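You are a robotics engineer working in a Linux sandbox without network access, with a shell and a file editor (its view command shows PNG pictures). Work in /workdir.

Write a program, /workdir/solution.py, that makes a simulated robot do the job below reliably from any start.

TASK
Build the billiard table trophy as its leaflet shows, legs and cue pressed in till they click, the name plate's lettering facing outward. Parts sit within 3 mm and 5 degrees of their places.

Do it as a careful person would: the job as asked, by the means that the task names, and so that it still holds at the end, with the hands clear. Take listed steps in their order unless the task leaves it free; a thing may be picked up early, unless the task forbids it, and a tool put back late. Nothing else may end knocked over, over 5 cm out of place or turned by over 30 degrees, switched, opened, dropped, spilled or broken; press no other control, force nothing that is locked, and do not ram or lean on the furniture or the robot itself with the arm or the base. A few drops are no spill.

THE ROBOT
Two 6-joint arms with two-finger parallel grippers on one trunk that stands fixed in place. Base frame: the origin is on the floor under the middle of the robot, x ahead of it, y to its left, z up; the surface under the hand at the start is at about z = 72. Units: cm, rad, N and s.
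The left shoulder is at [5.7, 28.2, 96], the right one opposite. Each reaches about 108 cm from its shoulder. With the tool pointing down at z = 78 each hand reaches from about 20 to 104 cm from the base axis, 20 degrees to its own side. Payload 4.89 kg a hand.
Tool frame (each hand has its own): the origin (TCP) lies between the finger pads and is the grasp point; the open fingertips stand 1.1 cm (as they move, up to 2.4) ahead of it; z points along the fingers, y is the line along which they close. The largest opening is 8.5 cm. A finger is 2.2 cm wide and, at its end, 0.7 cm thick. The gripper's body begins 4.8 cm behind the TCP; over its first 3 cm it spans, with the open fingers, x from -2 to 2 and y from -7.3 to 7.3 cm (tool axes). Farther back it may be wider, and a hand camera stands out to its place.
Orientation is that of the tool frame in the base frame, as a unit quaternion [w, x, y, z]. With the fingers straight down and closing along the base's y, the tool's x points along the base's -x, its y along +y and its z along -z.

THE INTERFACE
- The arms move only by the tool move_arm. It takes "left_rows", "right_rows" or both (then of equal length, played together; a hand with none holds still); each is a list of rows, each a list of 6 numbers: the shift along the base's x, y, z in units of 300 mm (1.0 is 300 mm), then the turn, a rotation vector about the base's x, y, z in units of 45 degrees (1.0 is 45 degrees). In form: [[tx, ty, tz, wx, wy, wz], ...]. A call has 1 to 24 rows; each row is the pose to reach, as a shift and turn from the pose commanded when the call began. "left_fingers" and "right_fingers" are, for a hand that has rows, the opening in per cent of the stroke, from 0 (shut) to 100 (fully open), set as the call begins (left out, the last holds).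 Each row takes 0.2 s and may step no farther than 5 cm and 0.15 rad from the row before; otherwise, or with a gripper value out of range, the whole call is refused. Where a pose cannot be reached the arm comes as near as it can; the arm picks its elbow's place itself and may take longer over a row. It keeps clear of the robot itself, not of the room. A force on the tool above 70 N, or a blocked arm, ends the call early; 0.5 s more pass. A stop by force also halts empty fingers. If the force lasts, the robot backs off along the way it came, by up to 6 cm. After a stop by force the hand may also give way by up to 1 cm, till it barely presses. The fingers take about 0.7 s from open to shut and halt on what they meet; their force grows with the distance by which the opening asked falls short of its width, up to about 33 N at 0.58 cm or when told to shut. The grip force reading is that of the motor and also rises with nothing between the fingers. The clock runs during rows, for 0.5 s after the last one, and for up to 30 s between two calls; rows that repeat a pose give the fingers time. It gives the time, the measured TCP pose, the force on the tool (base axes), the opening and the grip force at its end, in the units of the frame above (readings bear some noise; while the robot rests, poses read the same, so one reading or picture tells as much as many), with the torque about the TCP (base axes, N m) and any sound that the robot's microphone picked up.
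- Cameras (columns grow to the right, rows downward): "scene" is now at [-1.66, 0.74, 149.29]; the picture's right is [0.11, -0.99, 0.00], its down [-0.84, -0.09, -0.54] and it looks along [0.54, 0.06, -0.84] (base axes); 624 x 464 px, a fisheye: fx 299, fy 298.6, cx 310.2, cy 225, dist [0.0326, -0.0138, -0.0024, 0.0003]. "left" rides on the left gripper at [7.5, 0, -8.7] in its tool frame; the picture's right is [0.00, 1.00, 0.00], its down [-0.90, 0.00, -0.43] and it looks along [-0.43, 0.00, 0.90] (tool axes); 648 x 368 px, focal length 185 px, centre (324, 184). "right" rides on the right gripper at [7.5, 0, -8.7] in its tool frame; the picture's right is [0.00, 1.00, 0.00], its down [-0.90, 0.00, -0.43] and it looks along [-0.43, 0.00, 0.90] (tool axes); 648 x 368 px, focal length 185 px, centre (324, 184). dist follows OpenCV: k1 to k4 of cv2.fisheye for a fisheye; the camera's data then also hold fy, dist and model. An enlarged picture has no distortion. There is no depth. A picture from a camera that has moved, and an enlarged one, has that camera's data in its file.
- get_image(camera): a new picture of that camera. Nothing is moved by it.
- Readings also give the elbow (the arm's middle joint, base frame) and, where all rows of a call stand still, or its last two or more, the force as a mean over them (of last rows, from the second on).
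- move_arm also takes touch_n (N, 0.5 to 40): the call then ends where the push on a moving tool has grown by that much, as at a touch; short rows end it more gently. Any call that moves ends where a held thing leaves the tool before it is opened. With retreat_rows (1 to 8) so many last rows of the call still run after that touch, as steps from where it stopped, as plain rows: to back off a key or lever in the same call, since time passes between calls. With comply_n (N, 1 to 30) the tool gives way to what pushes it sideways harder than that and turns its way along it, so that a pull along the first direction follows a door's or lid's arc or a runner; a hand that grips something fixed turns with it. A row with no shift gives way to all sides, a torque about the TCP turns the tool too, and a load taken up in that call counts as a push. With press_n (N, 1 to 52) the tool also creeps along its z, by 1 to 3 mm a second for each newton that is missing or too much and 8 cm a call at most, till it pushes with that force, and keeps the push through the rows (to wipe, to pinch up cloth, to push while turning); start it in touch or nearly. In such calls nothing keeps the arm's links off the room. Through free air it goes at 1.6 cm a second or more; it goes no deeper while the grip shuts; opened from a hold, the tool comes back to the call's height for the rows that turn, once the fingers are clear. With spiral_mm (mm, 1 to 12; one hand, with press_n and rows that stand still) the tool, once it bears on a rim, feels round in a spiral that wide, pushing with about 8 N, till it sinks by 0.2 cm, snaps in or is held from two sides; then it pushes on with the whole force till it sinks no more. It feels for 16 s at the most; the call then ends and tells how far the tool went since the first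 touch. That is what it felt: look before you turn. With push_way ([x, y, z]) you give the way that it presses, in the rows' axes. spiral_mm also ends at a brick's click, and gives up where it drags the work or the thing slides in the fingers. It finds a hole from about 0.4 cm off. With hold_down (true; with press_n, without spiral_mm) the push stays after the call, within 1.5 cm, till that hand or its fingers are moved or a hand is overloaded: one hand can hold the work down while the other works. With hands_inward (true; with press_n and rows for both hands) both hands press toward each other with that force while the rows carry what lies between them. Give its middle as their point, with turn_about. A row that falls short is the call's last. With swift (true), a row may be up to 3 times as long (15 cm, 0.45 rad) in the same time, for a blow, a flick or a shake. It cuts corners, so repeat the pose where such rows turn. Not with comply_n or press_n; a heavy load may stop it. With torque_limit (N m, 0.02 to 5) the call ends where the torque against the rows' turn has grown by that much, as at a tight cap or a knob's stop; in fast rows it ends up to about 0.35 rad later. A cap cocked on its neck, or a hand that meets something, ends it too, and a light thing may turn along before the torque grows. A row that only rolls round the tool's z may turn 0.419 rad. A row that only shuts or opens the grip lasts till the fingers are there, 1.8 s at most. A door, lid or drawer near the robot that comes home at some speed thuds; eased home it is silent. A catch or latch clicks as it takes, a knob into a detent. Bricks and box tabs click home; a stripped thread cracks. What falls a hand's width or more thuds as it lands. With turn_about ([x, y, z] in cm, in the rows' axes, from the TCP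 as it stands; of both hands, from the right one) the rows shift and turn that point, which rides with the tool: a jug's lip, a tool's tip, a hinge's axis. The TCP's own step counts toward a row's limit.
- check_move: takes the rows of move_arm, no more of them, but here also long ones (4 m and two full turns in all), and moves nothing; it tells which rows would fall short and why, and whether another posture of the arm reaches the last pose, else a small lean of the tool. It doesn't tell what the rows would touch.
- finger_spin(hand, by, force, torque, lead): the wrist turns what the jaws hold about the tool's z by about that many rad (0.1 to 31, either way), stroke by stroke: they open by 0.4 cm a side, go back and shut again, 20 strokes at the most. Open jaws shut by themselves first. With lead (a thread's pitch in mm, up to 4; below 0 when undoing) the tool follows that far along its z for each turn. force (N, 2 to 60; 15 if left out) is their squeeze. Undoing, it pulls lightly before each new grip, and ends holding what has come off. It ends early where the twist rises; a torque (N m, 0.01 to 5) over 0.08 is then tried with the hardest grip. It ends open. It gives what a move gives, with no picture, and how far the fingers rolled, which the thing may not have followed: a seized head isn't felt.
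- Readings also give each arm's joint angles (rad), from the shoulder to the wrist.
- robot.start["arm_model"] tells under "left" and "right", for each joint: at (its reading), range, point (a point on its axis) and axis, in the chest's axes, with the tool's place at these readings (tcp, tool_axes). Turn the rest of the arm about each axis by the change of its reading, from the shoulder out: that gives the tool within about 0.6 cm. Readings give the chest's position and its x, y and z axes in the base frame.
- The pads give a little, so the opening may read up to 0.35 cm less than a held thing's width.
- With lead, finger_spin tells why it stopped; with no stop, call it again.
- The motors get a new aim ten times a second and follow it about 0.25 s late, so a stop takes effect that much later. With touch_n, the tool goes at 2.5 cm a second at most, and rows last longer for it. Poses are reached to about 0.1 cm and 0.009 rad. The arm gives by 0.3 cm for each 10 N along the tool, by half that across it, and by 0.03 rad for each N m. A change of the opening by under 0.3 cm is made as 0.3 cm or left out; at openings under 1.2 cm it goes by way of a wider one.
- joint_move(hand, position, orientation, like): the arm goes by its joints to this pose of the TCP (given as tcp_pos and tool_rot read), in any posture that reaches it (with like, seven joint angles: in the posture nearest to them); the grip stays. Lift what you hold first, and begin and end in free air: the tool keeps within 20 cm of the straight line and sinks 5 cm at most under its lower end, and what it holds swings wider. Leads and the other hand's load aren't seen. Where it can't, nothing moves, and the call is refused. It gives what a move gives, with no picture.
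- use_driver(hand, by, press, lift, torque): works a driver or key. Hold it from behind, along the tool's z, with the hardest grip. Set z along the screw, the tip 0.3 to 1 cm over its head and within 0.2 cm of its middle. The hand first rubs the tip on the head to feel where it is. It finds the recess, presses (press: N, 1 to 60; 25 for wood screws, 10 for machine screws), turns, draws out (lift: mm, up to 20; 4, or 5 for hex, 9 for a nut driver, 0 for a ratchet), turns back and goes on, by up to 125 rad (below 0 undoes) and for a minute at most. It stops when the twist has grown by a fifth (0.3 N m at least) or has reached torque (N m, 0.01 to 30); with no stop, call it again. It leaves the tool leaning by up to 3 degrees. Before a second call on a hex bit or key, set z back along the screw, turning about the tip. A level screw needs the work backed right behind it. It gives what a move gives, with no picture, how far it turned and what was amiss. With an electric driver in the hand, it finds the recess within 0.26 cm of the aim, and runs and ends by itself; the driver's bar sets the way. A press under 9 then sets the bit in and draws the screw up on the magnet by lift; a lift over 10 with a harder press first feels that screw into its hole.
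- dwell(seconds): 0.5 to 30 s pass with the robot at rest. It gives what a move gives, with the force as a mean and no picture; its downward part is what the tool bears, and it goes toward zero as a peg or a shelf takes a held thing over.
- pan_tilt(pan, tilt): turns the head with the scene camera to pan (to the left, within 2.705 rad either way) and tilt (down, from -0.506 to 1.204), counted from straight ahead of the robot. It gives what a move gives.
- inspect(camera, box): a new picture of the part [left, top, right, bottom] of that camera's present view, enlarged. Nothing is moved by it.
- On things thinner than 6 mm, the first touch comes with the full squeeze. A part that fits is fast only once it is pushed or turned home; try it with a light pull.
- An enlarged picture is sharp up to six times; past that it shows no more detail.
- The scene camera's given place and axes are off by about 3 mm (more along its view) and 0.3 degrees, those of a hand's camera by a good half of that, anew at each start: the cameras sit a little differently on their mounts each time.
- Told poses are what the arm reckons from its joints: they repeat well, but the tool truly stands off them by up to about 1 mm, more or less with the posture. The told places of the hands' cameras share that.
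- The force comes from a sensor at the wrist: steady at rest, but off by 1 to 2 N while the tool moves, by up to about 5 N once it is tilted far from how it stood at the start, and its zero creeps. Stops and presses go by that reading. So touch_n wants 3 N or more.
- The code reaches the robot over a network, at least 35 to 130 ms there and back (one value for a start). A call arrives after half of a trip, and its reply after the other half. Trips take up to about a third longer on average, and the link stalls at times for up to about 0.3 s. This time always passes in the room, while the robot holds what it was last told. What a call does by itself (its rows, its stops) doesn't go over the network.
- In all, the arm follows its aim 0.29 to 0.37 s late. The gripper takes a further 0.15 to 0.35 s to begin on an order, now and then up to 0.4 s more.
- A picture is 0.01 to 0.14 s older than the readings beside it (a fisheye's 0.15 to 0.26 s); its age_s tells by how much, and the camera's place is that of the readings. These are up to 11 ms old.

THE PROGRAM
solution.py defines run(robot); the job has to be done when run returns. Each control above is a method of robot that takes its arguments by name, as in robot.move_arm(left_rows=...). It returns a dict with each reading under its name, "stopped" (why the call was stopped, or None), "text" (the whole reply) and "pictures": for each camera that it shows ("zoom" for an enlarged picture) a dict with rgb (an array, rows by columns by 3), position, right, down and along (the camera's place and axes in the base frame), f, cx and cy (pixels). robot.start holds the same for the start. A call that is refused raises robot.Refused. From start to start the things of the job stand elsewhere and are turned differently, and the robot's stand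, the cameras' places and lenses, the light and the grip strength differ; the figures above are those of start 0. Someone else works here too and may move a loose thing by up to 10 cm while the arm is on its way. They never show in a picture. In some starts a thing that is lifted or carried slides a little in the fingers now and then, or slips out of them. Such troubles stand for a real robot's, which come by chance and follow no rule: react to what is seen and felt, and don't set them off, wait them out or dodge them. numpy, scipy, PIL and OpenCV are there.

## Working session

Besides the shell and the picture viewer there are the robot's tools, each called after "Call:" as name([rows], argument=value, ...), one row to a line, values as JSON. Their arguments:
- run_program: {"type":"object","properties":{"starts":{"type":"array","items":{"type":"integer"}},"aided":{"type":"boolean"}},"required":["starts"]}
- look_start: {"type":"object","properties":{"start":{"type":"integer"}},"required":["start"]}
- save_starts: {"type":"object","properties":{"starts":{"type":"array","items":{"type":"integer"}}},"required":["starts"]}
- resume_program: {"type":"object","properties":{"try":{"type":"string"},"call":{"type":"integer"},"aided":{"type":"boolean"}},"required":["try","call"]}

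Start 0 reads:
time_s: 0.0
left_tcp_pos: [66.12, 27.48, 103.64]
left_tool_rot: [0.0, 0.0, 1.0, 0.0]
left_ft_force: [0.0, 0.0, 0.0]
left_torque: [0.0, 0.0, 0.0]
left_gripper_width: 8.53
left_grasp_force: 0.0
left_joint angles: [0.019, 0.29, 0.0, 1.508, 1.799, 1.571, 0.017]
left_elbow: [18.21, 41.12, 136.69]
right_tcp_pos: [51.65, -21.88, 101.03]
right_tool_rot: [0.001, 0.0, 1.0, 0.0]
right_ft_force: [0.0, 0.0, 0.0]
right_torque: [0.0, 0.0, 0.0]
right_gripper_width: 8.53
right_grasp_force: 0.1
right_joint angles: [0.143, 0.028, 0.0, 1.888, 1.918, 1.571, 0.143]
right_elbow: [7.02, -41.09, 138.5]
chest position: [-0.0, 0.01, 96.0]
chest axes: [[1.0, 0.0, 0.0], [0.0, 1.0, 0.0], [0.0, 0.0, 1.0]]
head pan, tilt: [0.106, 0.998]
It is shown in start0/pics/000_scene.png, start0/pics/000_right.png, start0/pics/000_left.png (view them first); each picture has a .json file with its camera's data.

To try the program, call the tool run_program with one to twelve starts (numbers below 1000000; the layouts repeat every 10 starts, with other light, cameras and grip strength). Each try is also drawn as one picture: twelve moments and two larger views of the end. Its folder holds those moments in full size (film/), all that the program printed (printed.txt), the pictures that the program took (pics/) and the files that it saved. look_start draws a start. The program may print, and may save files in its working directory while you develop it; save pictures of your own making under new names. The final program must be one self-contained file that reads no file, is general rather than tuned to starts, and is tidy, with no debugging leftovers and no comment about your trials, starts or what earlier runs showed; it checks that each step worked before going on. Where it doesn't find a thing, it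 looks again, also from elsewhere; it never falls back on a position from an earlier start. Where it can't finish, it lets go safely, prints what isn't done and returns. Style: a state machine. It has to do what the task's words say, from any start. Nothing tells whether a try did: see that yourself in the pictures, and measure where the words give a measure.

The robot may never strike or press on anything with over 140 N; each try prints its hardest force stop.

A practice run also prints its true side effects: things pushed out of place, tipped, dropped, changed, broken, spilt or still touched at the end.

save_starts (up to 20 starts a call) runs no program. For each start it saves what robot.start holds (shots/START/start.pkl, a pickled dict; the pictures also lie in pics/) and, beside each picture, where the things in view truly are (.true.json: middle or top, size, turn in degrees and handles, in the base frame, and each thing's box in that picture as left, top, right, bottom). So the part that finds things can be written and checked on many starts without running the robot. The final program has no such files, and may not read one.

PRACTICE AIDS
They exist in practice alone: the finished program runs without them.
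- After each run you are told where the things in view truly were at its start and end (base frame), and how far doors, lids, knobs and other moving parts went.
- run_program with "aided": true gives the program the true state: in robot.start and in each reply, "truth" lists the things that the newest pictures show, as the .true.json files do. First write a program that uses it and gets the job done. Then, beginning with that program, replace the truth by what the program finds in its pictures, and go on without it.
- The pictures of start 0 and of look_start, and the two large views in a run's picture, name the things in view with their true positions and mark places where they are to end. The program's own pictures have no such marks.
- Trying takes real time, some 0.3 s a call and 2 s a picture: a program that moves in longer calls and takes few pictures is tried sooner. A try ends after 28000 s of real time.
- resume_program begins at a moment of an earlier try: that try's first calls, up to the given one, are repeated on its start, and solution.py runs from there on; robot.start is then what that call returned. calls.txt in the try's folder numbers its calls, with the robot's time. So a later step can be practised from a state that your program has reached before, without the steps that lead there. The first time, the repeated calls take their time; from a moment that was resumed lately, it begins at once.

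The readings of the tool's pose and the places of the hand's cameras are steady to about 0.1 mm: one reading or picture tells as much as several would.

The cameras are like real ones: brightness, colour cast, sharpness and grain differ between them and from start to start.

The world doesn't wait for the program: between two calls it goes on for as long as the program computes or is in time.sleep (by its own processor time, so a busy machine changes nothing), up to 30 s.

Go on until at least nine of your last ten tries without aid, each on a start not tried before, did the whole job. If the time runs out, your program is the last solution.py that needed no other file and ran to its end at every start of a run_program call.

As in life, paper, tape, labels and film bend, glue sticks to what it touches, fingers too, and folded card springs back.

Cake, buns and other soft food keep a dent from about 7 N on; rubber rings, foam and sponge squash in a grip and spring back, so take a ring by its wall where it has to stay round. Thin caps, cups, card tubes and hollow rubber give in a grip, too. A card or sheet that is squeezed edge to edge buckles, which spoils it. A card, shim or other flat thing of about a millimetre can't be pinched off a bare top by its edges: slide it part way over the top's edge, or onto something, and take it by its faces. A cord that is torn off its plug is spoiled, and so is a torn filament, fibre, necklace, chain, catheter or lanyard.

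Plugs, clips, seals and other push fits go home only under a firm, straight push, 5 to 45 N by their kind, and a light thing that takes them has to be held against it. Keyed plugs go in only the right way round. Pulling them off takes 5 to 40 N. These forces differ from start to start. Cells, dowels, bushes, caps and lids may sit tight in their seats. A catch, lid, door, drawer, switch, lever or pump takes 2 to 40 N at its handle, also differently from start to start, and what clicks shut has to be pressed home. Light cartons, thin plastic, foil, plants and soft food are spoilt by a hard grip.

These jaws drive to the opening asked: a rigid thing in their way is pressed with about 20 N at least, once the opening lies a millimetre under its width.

```bash
cd /workdir; ls -laR . | head -50; cat start0/pics/*.json; nproc; free -g; python3 -c "import cv2, scipy, numpy; print(cv2.__version__, scipy.__version__, numpy.__version__)"
```

```text
.:
total 16
drwxr-xr-x  4 agent agent 4096 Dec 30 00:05 .
drwxr-xr-x 22 root  root  4096 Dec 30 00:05 ..
drwxr-xr-x  2 agent agent 4096 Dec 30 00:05 pics
drwxr-xr-x  3 agent agent 4096 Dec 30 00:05 start0

./pics:
total 8
drwxr-xr-x 2 agent agent 4096 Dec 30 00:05 .
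drwxr-xr-x 4 agent agent 4096 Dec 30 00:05 ..

./start0:
total 12
drwxr-xr-x 3 agent agent 4096 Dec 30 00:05 .
drwxr-xr-x 4 agent agent 4096 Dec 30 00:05 ..
drwxr-xr-x 2 agent agent 4096 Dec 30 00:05 pics

./start0/pics:
total 1196
drwxr-xr-x 2 agent agent   4096 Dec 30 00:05 .
drwxr-xr-x 3 agent agent   4096 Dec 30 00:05 ..
-rw-r--r-- 1 agent agent    190 Jan  1  1970 000_left.json
-rw-r--r-- 1 agent agent 339590 Jan  1  1970 000_left.png
-rw-r--r-- 1 agent agent    194 Jan  1  1970 000_right.json
-rw-r--r-- 1 agent agent 362944 Jan  1  1970 000_right.png
-rw-r--r-- 1 agent agent    270 Jan  1  1970 000_scene.json
-rw-r--r-- 1 agent agent 497856 Jan  1  1970 000_scene.png
{"position": [58.52, 27.51, 112.36], "right": [0.0022, 1.0, 0.001], "down": [0.9025, -0.0025, 0.4307], "along": [0.4307, -0.0, -0.9025], "f": 185.2, "cx": 324.0, "cy": 184.0, "age_s": 0.046}{"position": [44.16, -21.95, 109.75], "right": [0.0013, 1.0, 0.0013], "down": [0.9022, -0.0017, 0.4313], "along": [0.4313, 0.0006, -0.9022], "f": 185.2, "cx": 324.0, "cy": 184.0, "age_s": 0.046}{"position": [-1.66, 0.74, 149.29], "right": [0.107, -0.9943, 0.0], "down": [-0.8357, -0.0899, -0.5418], "along": [0.5387, 0.058, -0.8405], "f": 299.0, "cx": 310.2, "cy": 225.0, "fy": 298.6, "dist": [0.0326, -0.0138, -0.0024, 0.0003], "model": "fisheye", "age_s": 0.175}2
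               total        used        free      shared  buff/cache   available
Mem:               3           0           3           0           0           3
Swap:              0           0           0
4.12.0 1.16.1 2.3.5
```

View /workdir/start0/pics/000_scene.png

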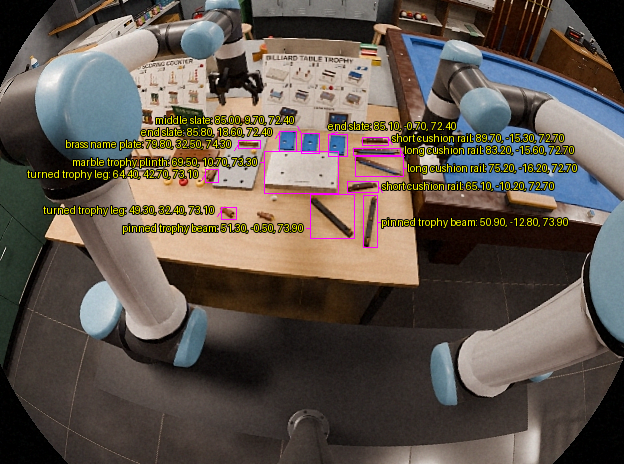

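View /workdir/start0/pics/000_right.png

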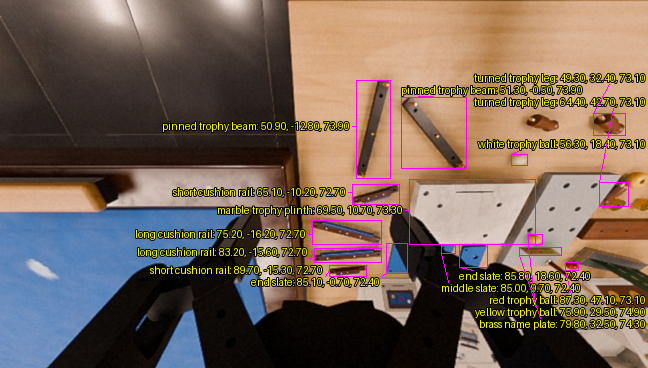

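View /workdir/start0/pics/000_left.png

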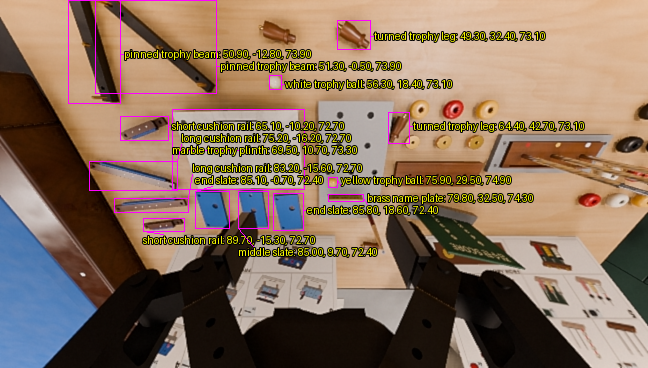

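Call:
save_starts(starts=[0,1,2,3,4,5,6,7,8,9])

```text
shots/0: start.pkl, pics/000_scene.true.json, pics/000_right.true.json, pics/000_left.true.json
shots/1: start.pkl, pics/000_scene.true.json, pics/000_right.true.json, pics/000_left.true.json
shots/2: start.pkl, pics/000_scene.true.json, pics/000_right.true.json, pics/000_left.true.json
shots/3: start.pkl, pics/000_scene.true.json, pics/000_right.true.json, pics/000_left.true.json
shots/4: start.pkl, pics/000_scene.true.json, pics/000_right.true.json, pics/000_left.true.json
shots/5: start.pkl, pics/000_scene.true.json, pics/000_right.true.json, pics/000_left.true.json
shots/6: start.pkl, pics/000_scene.true.json, pics/000_right.true.json, pics/000_left.true.json
shots/7: start.pkl, pics/000_scene.true.json, pics/000_right.true.json, pics/000_left.true.json
shots/8: start.pkl, pics/000_scene.true.json, pics/000_right.true.json, pics/000_left.true.json
shots/9: start.pkl, pics/000_scene.true.json, pics/000_right.true.json, pics/000_left.true.json
```

Call:
look_start(start=1)

```text
time_s: 0.0
left_tcp_pos: [70.96, 31.12, 102.44]
left_tool_rot: [0.0, 0.0, 1.0, 0.0]
left_ft_force: [0.0, 0.0, 0.0]
left_torque: [0.0, 0.0, 0.0]
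left_gripper_width: 8.53
left_grasp_force: 0.1
left_joint angles: [-0.038, 0.393, 0.0, 1.4, 1.792, 1.571, -0.038]
left_elbow: [22.3, 41.89, 135.3]
right_tcp_pos: [66.82, -19.13, 96.42]
right_tool_rot: [0.001, 0.0, 1.0, 0.001]
right_ft_force: [0.0, 0.0, 0.0]
right_torque: [0.0, 0.0, 0.0]
right_gripper_width: 8.53
right_grasp_force: 0.0
right_joint angles: [0.152, 0.414, 0.0, 1.532, 1.946, 1.569, 0.152]
right_elbow: [22.82, -38.71, 134.91]
chest position: [0.0, -0.0, 96.0]
chest axes: [[1.0, 0.0, 0.0], [0.0, 1.0, 0.0], [0.0, 0.0, 1.0]]
head pan, tilt: [-0.15, 0.824]
pictures: runs/002_start1/pics/000_scene.png, runs/002_start1/pics/000_right.png, runs/002_start1/pics/000_left.png
```

```bash
cd /workdir; ls -R shots/0 runs; for c in scene left right; do python3 -c "
import json
d=json.load(open('shots/0/pics/000_$c.true.json'))
print(type(d))
if isinstance(d,dict):
    for k,v in d.items():
        if isinstance(v,list):
            print(k)
            for i in v: print('   ',i)
        else: print(k,v)
else:
    for i in d: print(i)
"; done; python3 -c "
import pickle
d=pickle.load(open('shots/0/start.pkl','rb'))
for k,v in d.items():
    if k=='pictures':
        for c,p in v.items(): print(c,{a:(b if a!='rgb' else b.shape) for a,b in p.items()})
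    else: print(k,v)
"
```

```text
runs:
002_start1

runs/002_start1:
pics

runs/002_start1/pics:
000_left.json
000_left.png
000_right.json
000_right.png
000_scene.json
000_scene.png

shots/0:
pics
start.pkl

shots/0/pics:
000_left.json
000_left.png
000_left.true.json
000_right.json
000_right.png
000_right.true.json
000_scene.json
000_scene.png
000_scene.true.json
<class 'dict'>
time_s 0.0
things
    {'name': 'marble trophy plinth', 'centre': [69.5, 10.7, 73.3], 'size': [24.0, 16.4, 2.6], 'yaw': -89.0, 'tilt': 0, 'foot_top_z': [72.0, 74.6], 'box': [264, 151, 338, 193]}
    {'name': 'pinned trophy beam', 'centre': [50.9, -12.8, 73.9], 'size': [18.0, 1.8, 3.8], 'yaw': 172.0, 'tilt': 0, 'foot_top_z': [72.0, 75.8], 'box': [363, 195, 377, 247]}
    {'name': 'end slate', 'centre': [85.8, 18.6, 72.4], 'size': [6.0, 10.6, 0.9], 'yaw': -85.0, 'tilt': 0, 'foot_top_z': [72.0, 72.9], 'box': [279, 131, 296, 151]}
    {'name': 'short cushion rail', 'centre': [89.7, -15.3, 72.7], 'size': [2.0, 10.6, 1.4], 'yaw': -171.0, 'tilt': 0, 'foot_top_z': [72.0, 73.4], 'box': [362, 137, 388, 145]}
    {'name': 'long cushion rail', 'centre': [83.2, -15.6, 72.7], 'size': [18.0, 2.2, 1.4], 'yaw': -84.0, 'tilt': 0, 'foot_top_z': [72.0, 73.4], 'box': [353, 148, 400, 155]}
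    {'name': 'pinned trophy beam', 'centre': [51.3, -0.5, 73.9], 'size': [18.0, 1.8, 3.8], 'yaw': 47.0, 'tilt': 0, 'foot_top_z': [72.0, 75.8], 'box': [310, 194, 354, 238]}
    {'name': 'end slate', 'centre': [85.1, -0.7, 72.4], 'size': [6.0, 10.6, 0.9], 'yaw': -91.0, 'tilt': 0, 'foot_top_z': [72.0, 72.9], 'box': [328, 134, 347, 156]}
    {'name': 'short cushion rail', 'centre': [65.1, -10.2, 72.7], 'size': [2.0, 10.6, 1.4], 'yaw': -162.0, 'tilt': 0, 'foot_top_z': [72.0, 73.4], 'box': [347, 181, 378, 192]}
    {'name': 'long cushion rail', 'centre': [75.2, -16.2, 72.7], 'size': [18.0, 2.2, 1.4], 'yaw': -108.0, 'tilt': 0, 'foot_top_z': [72.0, 73.4], 'box': [355, 156, 403, 176]}
    {'name': 'middle slate', 'centre': [85.0, 9.7, 72.4], 'size': [5.8, 10.6, 0.9], 'yaw': -90.0, 'tilt': 0, 'foot_top_z': [72.0, 72.9], 'box': [301, 133, 319, 153]}
    {'name': 'white trophy ball', 'centre': [56.3, 18.4, 73.1], 'size': [2.2, 2.2, 2.2], 'yaw': 32.0, 'tilt': 0, 'foot_top_z': [72.0, 74.2]}
    {'name': 'red trophy ball', 'centre': [87.3, 47.1, 73.1], 'size': [2.2, 2.2, 2.2], 'yaw': -170.0, 'tilt': 0, 'foot_top_z': [72.0, 74.2]}
    {'name': 'yellow trophy ball', 'centre': [75.9, 29.5, 74.9], 'size': [2.2, 2.2, 2.2], 'yaw': -114.0, 'tilt': 0, 'foot_top_z': [73.8, 76.0]}
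    {'name': 'brass name plate', 'centre': [79.8, 32.5, 74.3], 'size': [8.0, 0.3, 3.8], 'yaw': -90.0, 'tilt': 0, 'foot_top_z': [72.4, 76.2], 'box': [238, 140, 260, 148]}
    {'name': 'turned trophy leg', 'centre': [64.4, 42.7, 73.1], 'size': [2.3, 2.3, 6.2], 'yaw': 62.0, 'tilt': 89, 'foot_top_z': [71.7, 74.5], 'box': [205, 169, 218, 182]}
    {'name': 'turned trophy leg', 'centre': [49.3, 32.4, 73.1], 'size': [2.3, 2.3, 6.2], 'yaw': 145.0, 'tilt': 89, 'foot_top_z': [71.7, 74.5], 'box': [221, 207, 236, 219]}
<class 'dict'>
time_s 0.0
things
    {'name': 'marble trophy plinth', 'centre': [69.5, 10.7, 73.3], 'size': [24.0, 16.4, 2.6], 'yaw': -89.0, 'tilt': 0, 'foot_top_z': [72.0, 74.6], 'box': [172, 109, 304, 189]}
    {'name': 'pinned trophy beam', 'centre': [50.9, -12.8, 73.9], 'size': [18.0, 1.8, 3.8], 'yaw': 172.0, 'tilt': 0, 'foot_top_z': [72.0, 75.8], 'box': [68, 0, 120, 103]}
    {'name': 'end slate', 'centre': [85.8, 18.6, 72.4], 'size': [6.0, 10.6, 0.9], 'yaw': -85.0, 'tilt': 0, 'foot_top_z': [72.0, 72.9], 'box': [273, 193, 303, 230]}
    {'name': 'short cushion rail', 'centre': [89.7, -15.3, 72.7], 'size': [2.0, 10.6, 1.4], 'yaw': -171.0, 'tilt': 0, 'foot_top_z': [72.0, 73.4], 'box': [143, 218, 184, 231]}
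    {'name': 'long cushion rail', 'centre': [83.2, -15.6, 72.7], 'size': [18.0, 2.2, 1.4], 'yaw': -84.0, 'tilt': 0, 'foot_top_z': [72.0, 73.4], 'box': [114, 198, 188, 212]}
    {'name': 'pinned trophy beam', 'centre': [51.3, -0.5, 73.9], 'size': [18.0, 1.8, 3.8], 'yaw': 47.0, 'tilt': 0, 'foot_top_z': [72.0, 75.8], 'box': [95, 0, 216, 93]}
    {'name': 'end slate', 'centre': [85.1, -0.7, 72.4], 'size': [6.0, 10.6, 0.9], 'yaw': -91.0, 'tilt': 0, 'foot_top_z': [72.0, 72.9], 'box': [195, 191, 229, 228]}
    {'name': 'short cushion rail', 'centre': [65.1, -10.2, 72.7], 'size': [2.0, 10.6, 1.4], 'yaw': -162.0, 'tilt': 0, 'foot_top_z': [72.0, 73.4], 'box': [120, 116, 168, 140]}
    {'name': 'long cushion rail', 'centre': [75.2, -16.2, 72.7], 'size': [18.0, 2.2, 1.4], 'yaw': -108.0, 'tilt': 0, 'foot_top_z': [72.0, 73.4], 'box': [89, 161, 177, 190]}
    {'name': 'middle slate', 'centre': [85.0, 9.7, 72.4], 'size': [5.8, 10.6, 0.9], 'yaw': -90.0, 'tilt': 0, 'foot_top_z': [72.0, 72.9], 'box': [238, 191, 268, 228]}
    {'name': 'white trophy ball', 'centre': [56.3, 18.4, 73.1], 'size': [2.2, 2.2, 2.2], 'yaw': 32.0, 'tilt': 0, 'foot_top_z': [72.0, 74.2], 'box': [269, 75, 281, 89]}
    {'name': 'red trophy ball', 'centre': [87.3, 47.1, 73.1], 'size': [2.2, 2.2, 2.2], 'yaw': -170.0, 'tilt': 0, 'foot_top_z': [72.0, 74.2]}
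    {'name': 'yellow trophy ball', 'centre': [75.9, 29.5, 74.9], 'size': [2.2, 2.2, 2.2], 'yaw': -114.0, 'tilt': 0, 'foot_top_z': [73.8, 76.0], 'box': [328, 177, 337, 187]}
    {'name': 'brass name plate', 'centre': [79.8, 32.5, 74.3], 'size': [8.0, 0.3, 3.8], 'yaw': -90.0, 'tilt': 0, 'foot_top_z': [72.4, 76.2], 'box': [328, 194, 363, 201]}
    {'name': 'turned trophy leg', 'centre': [64.4, 42.7, 73.1], 'size': [2.3, 2.3, 6.2], 'yaw': 62.0, 'tilt': 89, 'foot_top_z': [71.7, 74.5], 'box': [388, 112, 409, 143]}
    {'name': 'turned trophy leg', 'centre': [49.3, 32.4, 73.1], 'size': [2.3, 2.3, 6.2], 'yaw': 145.0, 'tilt': 89, 'foot_top_z': [71.7, 74.5], 'box': [337, 20, 370, 49]}
<class 'dict'>
time_s 0.0
things
    {'name': 'marble trophy plinth', 'centre': [69.5, 10.7, 73.3], 'size': [24.0, 16.4, 2.6], 'yaw': -89.0, 'tilt': 0, 'foot_top_z': [72.0, 74.6], 'box': [409, 179, 535, 244]}
    {'name': 'pinned trophy beam', 'centre': [50.9, -12.8, 73.9], 'size': [18.0, 1.8, 3.8], 'yaw': 172.0, 'tilt': 0, 'foot_top_z': [72.0, 75.8], 'box': [356, 80, 390, 178]}
    {'name': 'end slate', 'centre': [85.8, 18.6, 72.4], 'size': [6.0, 10.6, 0.9], 'yaw': -85.0, 'tilt': 0, 'foot_top_z': [72.0, 72.9], 'box': [459, 244, 487, 267]}
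    {'name': 'short cushion rail', 'centre': [89.7, -15.3, 72.7], 'size': [2.0, 10.6, 1.4], 'yaw': -171.0, 'tilt': 0, 'foot_top_z': [72.0, 73.4], 'box': [329, 265, 366, 276]}
    {'name': 'long cushion rail', 'centre': [83.2, -15.6, 72.7], 'size': [18.0, 2.2, 1.4], 'yaw': -84.0, 'tilt': 0, 'foot_top_z': [72.0, 73.4], 'box': [314, 248, 381, 262]}
    {'name': 'pinned trophy beam', 'centre': [51.3, -0.5, 73.9], 'size': [18.0, 1.8, 3.8], 'yaw': 47.0, 'tilt': 0, 'foot_top_z': [72.0, 75.8], 'box': [401, 97, 466, 168]}
    {'name': 'end slate', 'centre': [85.1, -0.7, 72.4], 'size': [6.0, 10.6, 0.9], 'yaw': -91.0, 'tilt': 0, 'foot_top_z': [72.0, 72.9], 'box': [386, 243, 407, 273]}
    {'name': 'short cushion rail', 'centre': [65.1, -10.2, 72.7], 'size': [2.0, 10.6, 1.4], 'yaw': -162.0, 'tilt': 0, 'foot_top_z': [72.0, 73.4], 'box': [352, 184, 399, 204]}
    {'name': 'long cushion rail', 'centre': [75.2, -16.2, 72.7], 'size': [18.0, 2.2, 1.4], 'yaw': -108.0, 'tilt': 0, 'foot_top_z': [72.0, 73.4], 'box': [312, 220, 381, 244]}
    {'name': 'middle slate', 'centre': [85.0, 9.7, 72.4], 'size': [5.8, 10.6, 0.9], 'yaw': -90.0, 'tilt': 0, 'foot_top_z': [72.0, 72.9], 'box': [441, 244, 455, 253]}
    {'name': 'white trophy ball', 'centre': [56.3, 18.4, 73.1], 'size': [2.2, 2.2, 2.2], 'yaw': 32.0, 'tilt': 0, 'foot_top_z': [72.0, 74.2], 'box': [511, 154, 527, 165]}
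    {'name': 'red trophy ball', 'centre': [87.3, 47.1, 73.1], 'size': [2.2, 2.2, 2.2], 'yaw': -170.0, 'tilt': 0, 'foot_top_z': [72.0, 74.2], 'box': [565, 262, 578, 270]}
    {'name': 'yellow trophy ball', 'centre': [75.9, 29.5, 74.9], 'size': [2.2, 2.2, 2.2], 'yaw': -114.0, 'tilt': 0, 'foot_top_z': [73.8, 76.0], 'box': [528, 234, 542, 244]}
    {'name': 'brass name plate', 'centre': [79.8, 32.5, 74.3], 'size': [8.0, 0.3, 3.8], 'yaw': -90.0, 'tilt': 0, 'foot_top_z': [72.4, 76.2], 'box': [519, 247, 561, 255]}
    {'name': 'turned trophy leg', 'centre': [64.4, 42.7, 73.1], 'size': [2.3, 2.3, 6.2], 'yaw': 62.0, 'tilt': 89, 'foot_top_z': [71.7, 74.5], 'box': [599, 182, 628, 206]}
    {'name': 'turned trophy leg', 'centre': [49.3, 32.4, 73.1], 'size': [2.3, 2.3, 6.2], 'yaw': 145.0, 'tilt': 89, 'foot_top_z': [71.7, 74.5], 'box': [593, 113, 625, 135]}
stopped None
text time_s: 0.0
left_tcp_pos: [66.12, 27.48, 103.64]
left_tool_rot: [0.0, 0.0, 1.0, 0.0]
left_ft_force: [0.0, 0.0, 0.0]
left_torque: [0.0, 0.0, 0.0]
left_gripper_width: 8.53
left_grasp_force: 0.0
left_joint angles: [0.019, 0.29, 0.0, 1.508, 1.799, 1.571, 0.017]
left_elbow: [18.21, 41.12, 136.69]
right_tcp_pos: [51.65, -21.88, 101.03]
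right_tool_rot: [0.001, 0.0, 1.0, 0.0]
right_ft_force: [0.0, 0.0, 0.0]
right_torque: [0.0, 0.0, 0.0]
right_gripper_width: 8.53
right_grasp_force: 0.1
right_joint angles: [0.143, 0.028, 0.0, 1.888, 1.918, 1.571, 0.143]
right_elbow: [7.02, -41.09, 138.5]
chest position: [-0.0, 0.01, 96.0]
chest axes: [[1.0, 0.0, 0.0], [0.0, 1.0, 0.0], [0.0, 0.0, 1.0]]
head pan, tilt: [0.106, 0.998]
time_s 0.0
left_tcp_pos [66.12, 27.48, 103.64]
left_tool_rot [0.0, 0.0, 1.0, 0.0]
left_ft_force [0.0, 0.0, 0.0]
left_torque [0.0, 0.0, 0.0]
left_gripper_width 8.53
left_grasp_force 0.0
left_joint angles [0.019, 0.29, 0.0, 1.508, 1.799, 1.571, 0.017]
left_elbow [18.21, 41.12, 136.69]
right_tcp_pos [51.65, -21.88, 101.03]
right_tool_rot [0.001, 0.0, 1.0, 0.0]
right_ft_force [0.0, 0.0, 0.0]
right_torque [0.0, 0.0, 0.0]
right_gripper_width 8.53
right_grasp_force 0.1
right_joint angles [0.143, 0.028, 0.0, 1.888, 1.918, 1.571, 0.143]
right_elbow [7.02, -41.09, 138.5]
chest position [-0.0, 0.01, 96.0]
chest axes [[1.0, 0.0, 0.0], [0.0, 1.0, 0.0], [0.0, 0.0, 1.0]]
head pan, tilt [0.106, 0.998]
scene {'position': array([ -1.66,   0.74, 149.29]), 'right': array([ 0.107 , -0.9943,  0.    ]), 'down': array([-0.8357, -0.0899, -0.5418]), 'along': array([ 0.5387,  0.058 , -0.8405]), 'f': 299.0, 'cx': 310.2, 'cy': 225.0, 'fy': 298.6, 'dist': array([ 0.0326, -0.0138, -0.0024,  0.0003]), 'model': 'fisheye', 'age_s': 0.175, 'rgb': (464, 624, 3)}
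right {'position': array([ 44.16, -21.95, 109.75]), 'right': array([0.0013, 1.    , 0.0013]), 'down': array([ 0.9022, -0.0017,  0.4313]), 'along': array([ 4.313e-01,  6.000e-04, -9.022e-01]), 'f': 185.2, 'cx': 324.0, 'cy': 184.0, 'age_s': 0.046, 'rgb': (368, 648, 3)}
left {'position': array([ 58.52,  27.51, 112.36]), 'right': array([0.0022, 1.    , 0.001 ]), 'down': array([ 0.9025, -0.0025,  0.4307]), 'along': array([ 0.4307, -0.    , -0.9025]), 'f': 185.2, 'cx': 324.0, 'cy': 184.0, 'age_s': 0.046, 'rgb': (368, 648, 3)}
arm_model {'left': {'at': [0.01868, 0.29042, 0.0, 1.50866, 1.79961, 1.5708, 0.0178], 'range': [[-2.96706, 2.96706], [-1.65806, 1.95477], [0.0, 0.0], [0.03491, 2.86234], [-1.15192, 4.76475], [-2.96706, 2.96706], [-3.05433, 3.05433]], 'point': [[6.0, 42.0, 0.0], [5.74, 28.2, 0.0], [5.74, 28.2, 0.0], [18.16, 41.07, 40.72], [56.33, 40.36, 31.85], [56.1, 27.66, 31.85], [66.1, 27.48, 21.85]], 'axis': [[0.0, 0.0, -1.0], [0.0186, 0.9998, 0.0], [0.0, 0.0, 0.0], [0.0186, 0.9998, 0.0], [-0.0186, -0.9998, 0.0], [0.9998, -0.0186, 0.0005], [-0.0005, 0.0, 1.0]], 'slides': [False, False, False, False, False, False, False], 'tcp': [66.1, 27.48, 7.65], 'tool_axes': [[-1.0, 0.0008, -0.0005], [0.0008, 1.0, 0.0], [0.0005, 0.0, -1.0]]}, 'right': {'at': [0.14347, 0.02723, 0.0, 1.88914, 1.91742, 1.57132, 0.14347], 'range': [[-2.96706, 2.96706], [-1.65806, 1.95477], [0.0, 0.0], [0.03491, 2.86234], [-1.15192, 4.76475], [-2.96706, 2.96706], [-3.05433, 3.05433]], 'point': [[6.0, -42.0, 0.0], [4.03, -28.34, 0.0], [4.03, -28.34, 0.0], [7.04, -41.14, 42.48], [43.55, -35.87, 29.21], [41.73, -23.3, 29.21], [51.64, -21.88, 19.22]], 'axis': [[0.0, 0.0, 1.0], [-0.1429, 0.9897, 0.0], [0.0, 0.0, 0.0], [-0.1429, 0.9897, 0.0], [0.1429, -0.9897, 0.0], [-0.9897, -0.1429, -0.0011], [0.0011, -0.0003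, -1.0]], 'slides': [False, False, False, False, False, False, False], 'tcp': [51.66, -21.88, 5.01], 'tool_axes': [[-1.0, 0.0001, -0.0011], [0.0001, 1.0, -0.0003], [0.0011, -0.0003, -1.0]]}}
```

View /workdir/runs/002_start1/pics/000_scene.png

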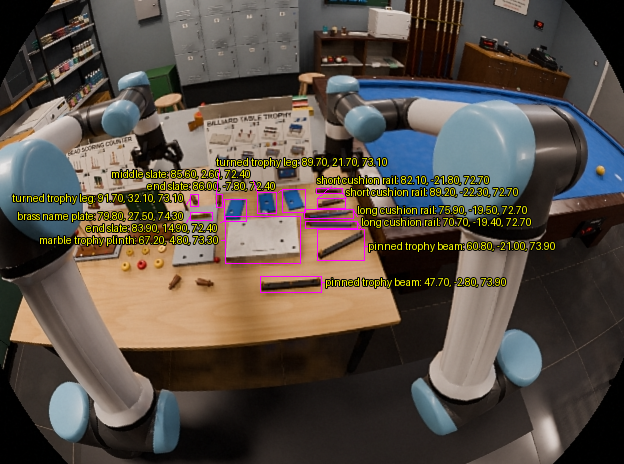

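```bash
cd /workdir; cat > solution.py <<'EOF'
import numpy as np, json
from PIL import Image
def save(r, name, cam='zoom'):
    p = r['pictures'][cam]
    Image.fromarray(p['rgb']).save(name + '.png')
    print(name, p['rgb'].shape, {k: (np.round(v,4).tolist() if k!='rgb' else None) for k, v in p.items() if k not in('model',)})
def run(robot):
    print(json.dumps(robot.start.get('truth'), indent=0)[:200])
    for i, b in enumerate([[255,35,375,125],[255,45,315,90],[310,45,370,90],[250,80,315,125],[310,80,375,125],[130,50,220,130],[190,120,410,250],[255,140,345,205],[190,130,280,200],[340,130,420,200],[270,120,350,165],[200,190,290,240],[300,185,390,255]]):
        r = robot.inspect(camera='scene', box=b)
        save(r, 'z%02d' % i)
    print(r['text'])
    print(r.keys())
EOF
```

```text
(no output)
```

Call:
run_program(starts=[0], aided=true)

```text
start 0: the program ran to its end; ended at 4 s after 13 calls; force stops 0; side effects: none; picture: runs/003_start0/film.png
truly, at the start (base frame, cm): marble trophy plinth middle [69.5, 10.7, 73.3], turned -89.0 degrees; pinned trophy beam middle [50.9, -12.8, 73.9], turned 172.0 degrees; end slate middle [85.8, 18.6, 72.4], turned -85.0 degrees; short cushion rail middle [89.7, -15.3, 72.7], turned -171.0 degrees; long cushion rail middle [83.2, -15.6, 72.7], turned -84.0 degrees; pinned trophy beam middle [51.3, -0.5, 73.9], turned 47.0 degrees; end slate middle [85.1, -0.7, 72.4], turned -91.0 degrees; short cushion rail middle [65.1, -10.2, 72.7], turned -162.0 degrees; long cushion rail middle [75.2, -16.2, 72.7], turned -108.0 degrees; middle slate middle [85.0, 9.7, 72.4], turned -90.0 degrees; white trophy ball middle [56.3, 18.4, 73.1], turned 32.0 degrees; red trophy ball middle [87.3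, 47.1, 73.1], turned -170.0 degrees; yellow trophy ball middle [75.9, 29.5, 74.9], turned -114.0 degrees; brass name plate middle [79.8, 32.5, 74.3], turned -90.0 degrees; turned trophy leg middle [64.4, 42.7, 73.1], turned 62.0 degrees; turned trophy leg middle [49.3, 32.4, 73.1], turned 145.0 degrees
truly, at the end (base frame, cm): marble trophy plinth middle [69.5, 10.7, 73.3], turned -89.0 degrees; pinned trophy beam middle [50.9, -12.8, 73.9], turned 172.0 degrees; end slate middle [85.8, 18.6, 72.4], turned -85.0 degrees; short cushion rail middle [89.7, -15.3, 72.7], turned -171.0 degrees; long cushion rail middle [83.2, -15.6, 72.7], turned -84.0 degrees; pinned trophy beam middle [51.3, -0.5, 73.9], turned 47.0 degrees; end slate middle [85.1, -0.7, 72.4], turned -91.0 degrees; short cushion rail middle [65.1, -10.2, 72.7], turned -162.0 degrees; long cushion rail middle [75.2, -16.2, 72.7], turned -108.0 degrees; middle slate middle [85.0, 9.7, 72.4], turned -90.0 degrees; white trophy ball middle [56.3, 18.4, 73.1], turned 32.0 degrees; red trophy ball middle [87.3, 47.1, 73.1], turned -170.0 degrees; yellow trophy ball middle [75.9, 29.5, 74.9], turned -114.0 degrees; brass name plate middle [79.8, 32.5, 74.3], turned -90.0 degrees; turned trophy leg middle [64.4, 42.7, 73.1], turned 62.0 degrees; turned trophy leg middle [49.3, 32.4, 73.1], turned 145.0 degrees
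.5387, 0.058, -0.8405], 'f': 2327.8, 'cx': 46.6, 'cy': 1675.8, 'age_s': 0.191, 'rgb': None}
z03 (624, 624, 3) {'position': [-1.66, 0.74, 149.29], 'right': [0.107, -0.9943, 0.0], 'down': [-0.8357, -0.0899, -0.5418], 'along': [0.5387, 0.058, -0.8405], 'f': 2327.8, 'cx': 547.9, 'cy': 1333.1, 'age_s': 0.165, 'rgb': None}
z04 (624, 624, 3) {'position': [-1.66, 0.74, 149.29], 'right': [0.107, -0.9943, 0.0], 'down': [-0.8357, -0.0899, -0.5418], 'along': [0.5387, 0.058, -0.8405], 'f': 2327.8, 'cx': 36.7, 'cy': 1334.7, 'age_s': 0.167, 'rgb': None}
z05 (624, 624, 3) {'position': [-1.66, 0.74, 149.29], 'right': [0.107, -0.9943, 0.0], 'down': [-0.8357, -0.0899, -0.5418], 'along': [0.5387, 0.058, -0.8405], 'f': 1354.7, 'cx': 1057.8, 'cy': 1055.4, 'age_s': 0.168, 'rgb': None}
z06 (624, 624, 3) {'position': [-1.66, 0.74, 149.29], 'right': [0.107, -0.9943, 0.0], 'down': [-0.8357, -0.0899, -0.5418], 'along': [0.5387, 0.058, -0.8405], 'f': 779.4, 'cx': 343.5, 'cy': 427.6, 'age_s': 0.192, 'rgb': None}
z07 (624, 624, 3) {'position': [-1.66, 0.74, 149.29], 'right': [0.107, -0.9943, 0.0], 'down': [-0.8357, -0.0899, -0.5418], 'along': [0.5387, 0.058, -0.8405], 'f': 2006.7, 'cx': 383.5, 'cy': 674.9, 'age_s': 0.17, 'rgb': None}
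z08 (624, 624, 3) {'position': [-1.66, 0.74, 149.29], 'right': [0.107, -0.9943, 0.0], 'down': [-0.8357, -0.0899, -0.5418], 'along': [0.5387, 0.058, -0.8405], 'f': 1857.3, 'cx': 812.2, 'cy': 711.4, 'age_s': 0.191, 'rgb': None}
z09 (624, 624, 3) {'position': [-1.66, 0.74, 149.29], 'right': [0.107, -0.9943, 0.0], 'down': [-0.8357, -0.0899, -0.5418], 'along': [0.5387, 0.058, -0.8405], 'f': 2109.8, 'cx': -211.3, 'cy': 762.4, 'age_s': 0.189, 'rgb': None}
z10 (624, 624, 3) {'position': [-1.66, 0.74, 149.29], 'right': [0.107, -0.9943, 0.0], 'down': [-0.8357, -0.0899, -0.5418], 'along': [0.5387, 0.058, -0.8405], 'f': 2234.7, 'cx': 313.3, 'cy': 949.3, 'age_s': 0.187, 'rgb': None}
z11 (624, 624, 3) {'position': [-1.66, 0.74, 149.29], 'right': [0.107, -0.9943, 0.0], 'down': [-0.8357, -0.0899, -0.5418], 'along': [0.5387, 0.058, -0.8405], 'f': 1958.9, 'cx': 756.0, 'cy': 381.0, 'age_s': 0.175, 'rgb': None}
z12 (624, 624, 3) {'position': [-1.66, 0.74, 149.29], 'right': [0.107, -0.9943, 0.0], 'down': [-0.8357, -0.0899, -0.5418], 'along': [0.5387, 0.058, -0.8405], 'f': 2021.2, 'cx': 69.4, 'cy': 346.6, 'age_s': 0.193, 'rgb': None}
6.76 times; it has an f, cx and cy of its own
dict_keys(['stopped', 'text', '6.76 times; it has an f, cx and cy of its own', 'truth', 'pictures'])
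```

```bash
cd /workdir; ls -R runs/003_start0 | head -80; cat runs/003_start0/calls.txt
```

```text
runs/003_start0:
calls.txt
film
film.png
pics
printed.txt
solution.py
z00.png
z01.png
z02.png
z03.png
z04.png
z05.png
z06.png
z07.png
z08.png
z09.png
z10.png
z11.png
z12.png

runs/003_start0/film:
00_0s.png
01_0s.png
02_0s.png
03_0s.png
04_0s.png
05_0s.png
06_4s.png
07_4s.png
08_4s.png
09_4s.png
10_4s.png
11_4s.png

runs/003_start0/pics:
000_left.json
000_left.png
000_right.json
000_right.png
000_scene.json
000_scene.png
001_zoom.json
001_zoom.png
002_zoom.json
002_zoom.png
003_zoom.json
003_zoom.png
004_zoom.json
004_zoom.png
005_zoom.json
005_zoom.png
006_zoom.json
006_zoom.png
007_zoom.json
007_zoom.png
008_zoom.json
008_zoom.png
009_zoom.json
009_zoom.png
010_zoom.json
010_zoom.png
011_zoom.json
011_zoom.png
012_zoom.json
012_zoom.png
013_zoom.json
013_zoom.png
1 0.1 s inspect
2 0.4 s inspect
3 0.7 s inspect
4 1.0 s inspect
5 1.3 s inspect
6 1.6 s inspect
7 1.9 s inspect
8 2.2 s inspect
9 2.5 s inspect
10 2.9 s inspect
11 3.2 s inspect
12 3.5 s inspect
13 3.9 s inspect
```

View /workdir/runs/003_start0/film.png

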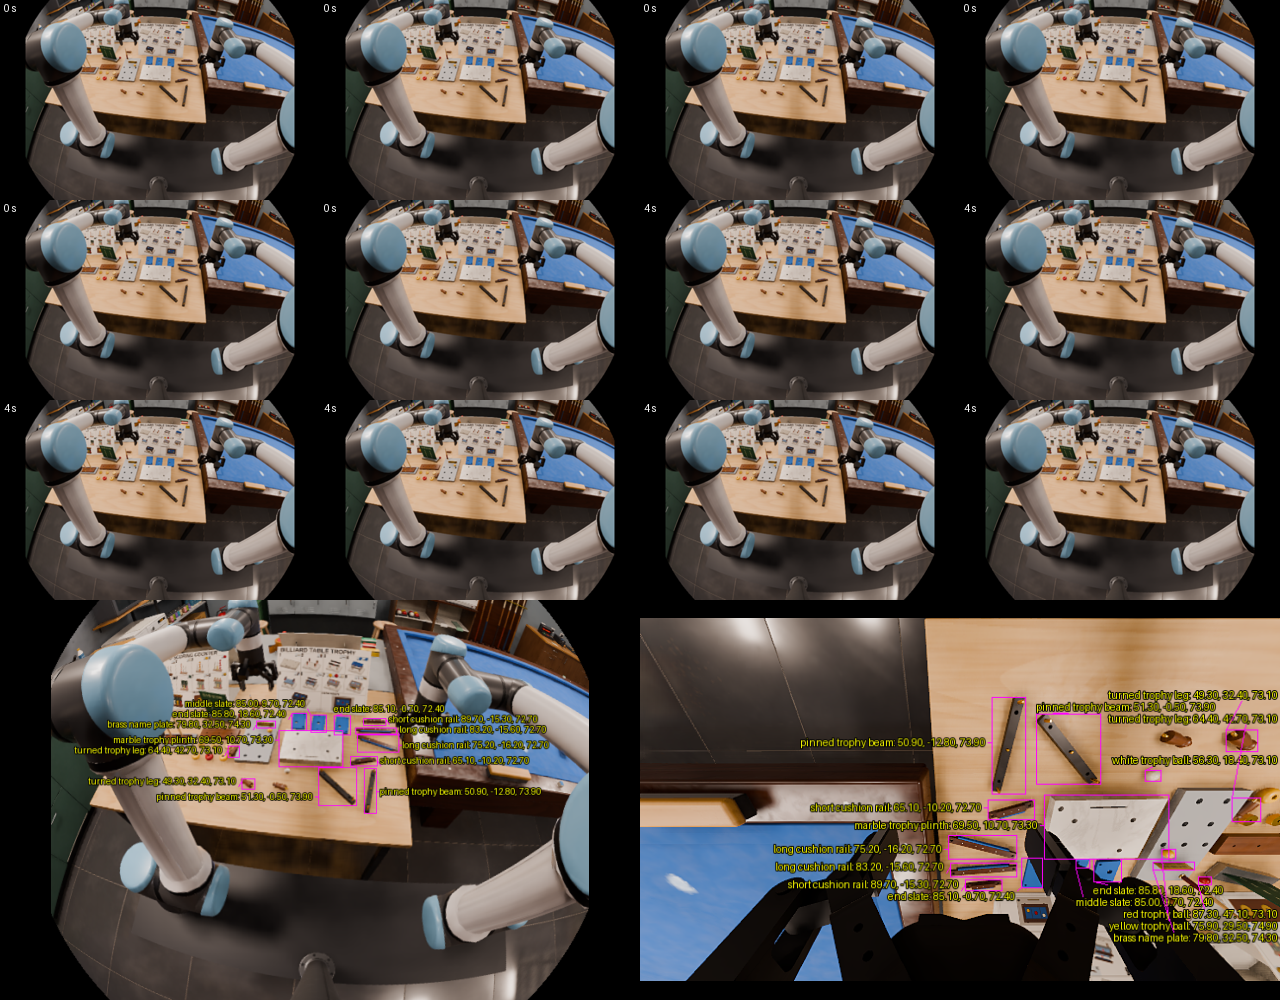

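```bash
cd /workdir; cat > montage.py <<'EOF'
import sys
from PIL import Image, ImageDraw
def montage(out, files, cols=2, scale=1.0):
    ims=[Image.open(f).convert('RGB') for f in files]
    if scale!=1: ims=[i.resize((int(i.width*scale),int(i.height*scale)),Image.LANCZOS) for i in ims]
    w=max(i.width for i in ims); h=max(i.height for i in ims)
    rows=(len(ims)+cols-1)//cols
    M=Image.new('RGB',(w*cols,h*rows))
    d=ImageDraw.Draw(M)
    for k,i in enumerate(ims):
        M.paste(i,((k%cols)*w,(k//cols)*h)); d.text(((k%cols)*w+3,(k//cols)*h+3),'/'.join(files[k].split('/')[-3:]),fill=(0,255,0))
    M.save(out)
if __name__=='__main__':
    montage(sys.argv[1],sys.argv[4:],int(sys.argv[2]),float(sys.argv[3]))
EOF
mkdir -p v; R=runs/003_start0; python3 montage.py v/a.png 2 1 $R/z01.png $R/z02.png $R/z03.png $R/z04.png;  python3 montage.py v/b.png 2 1 $R/z00.png $R/z05.png $R/z06.png $R/z07.png; python3 montage.py v/c.png 3 0.9 $R/z08.png $R/z09.png $R/z10.png $R/z11.png $R/z12.png
```

```text
(no output)
```

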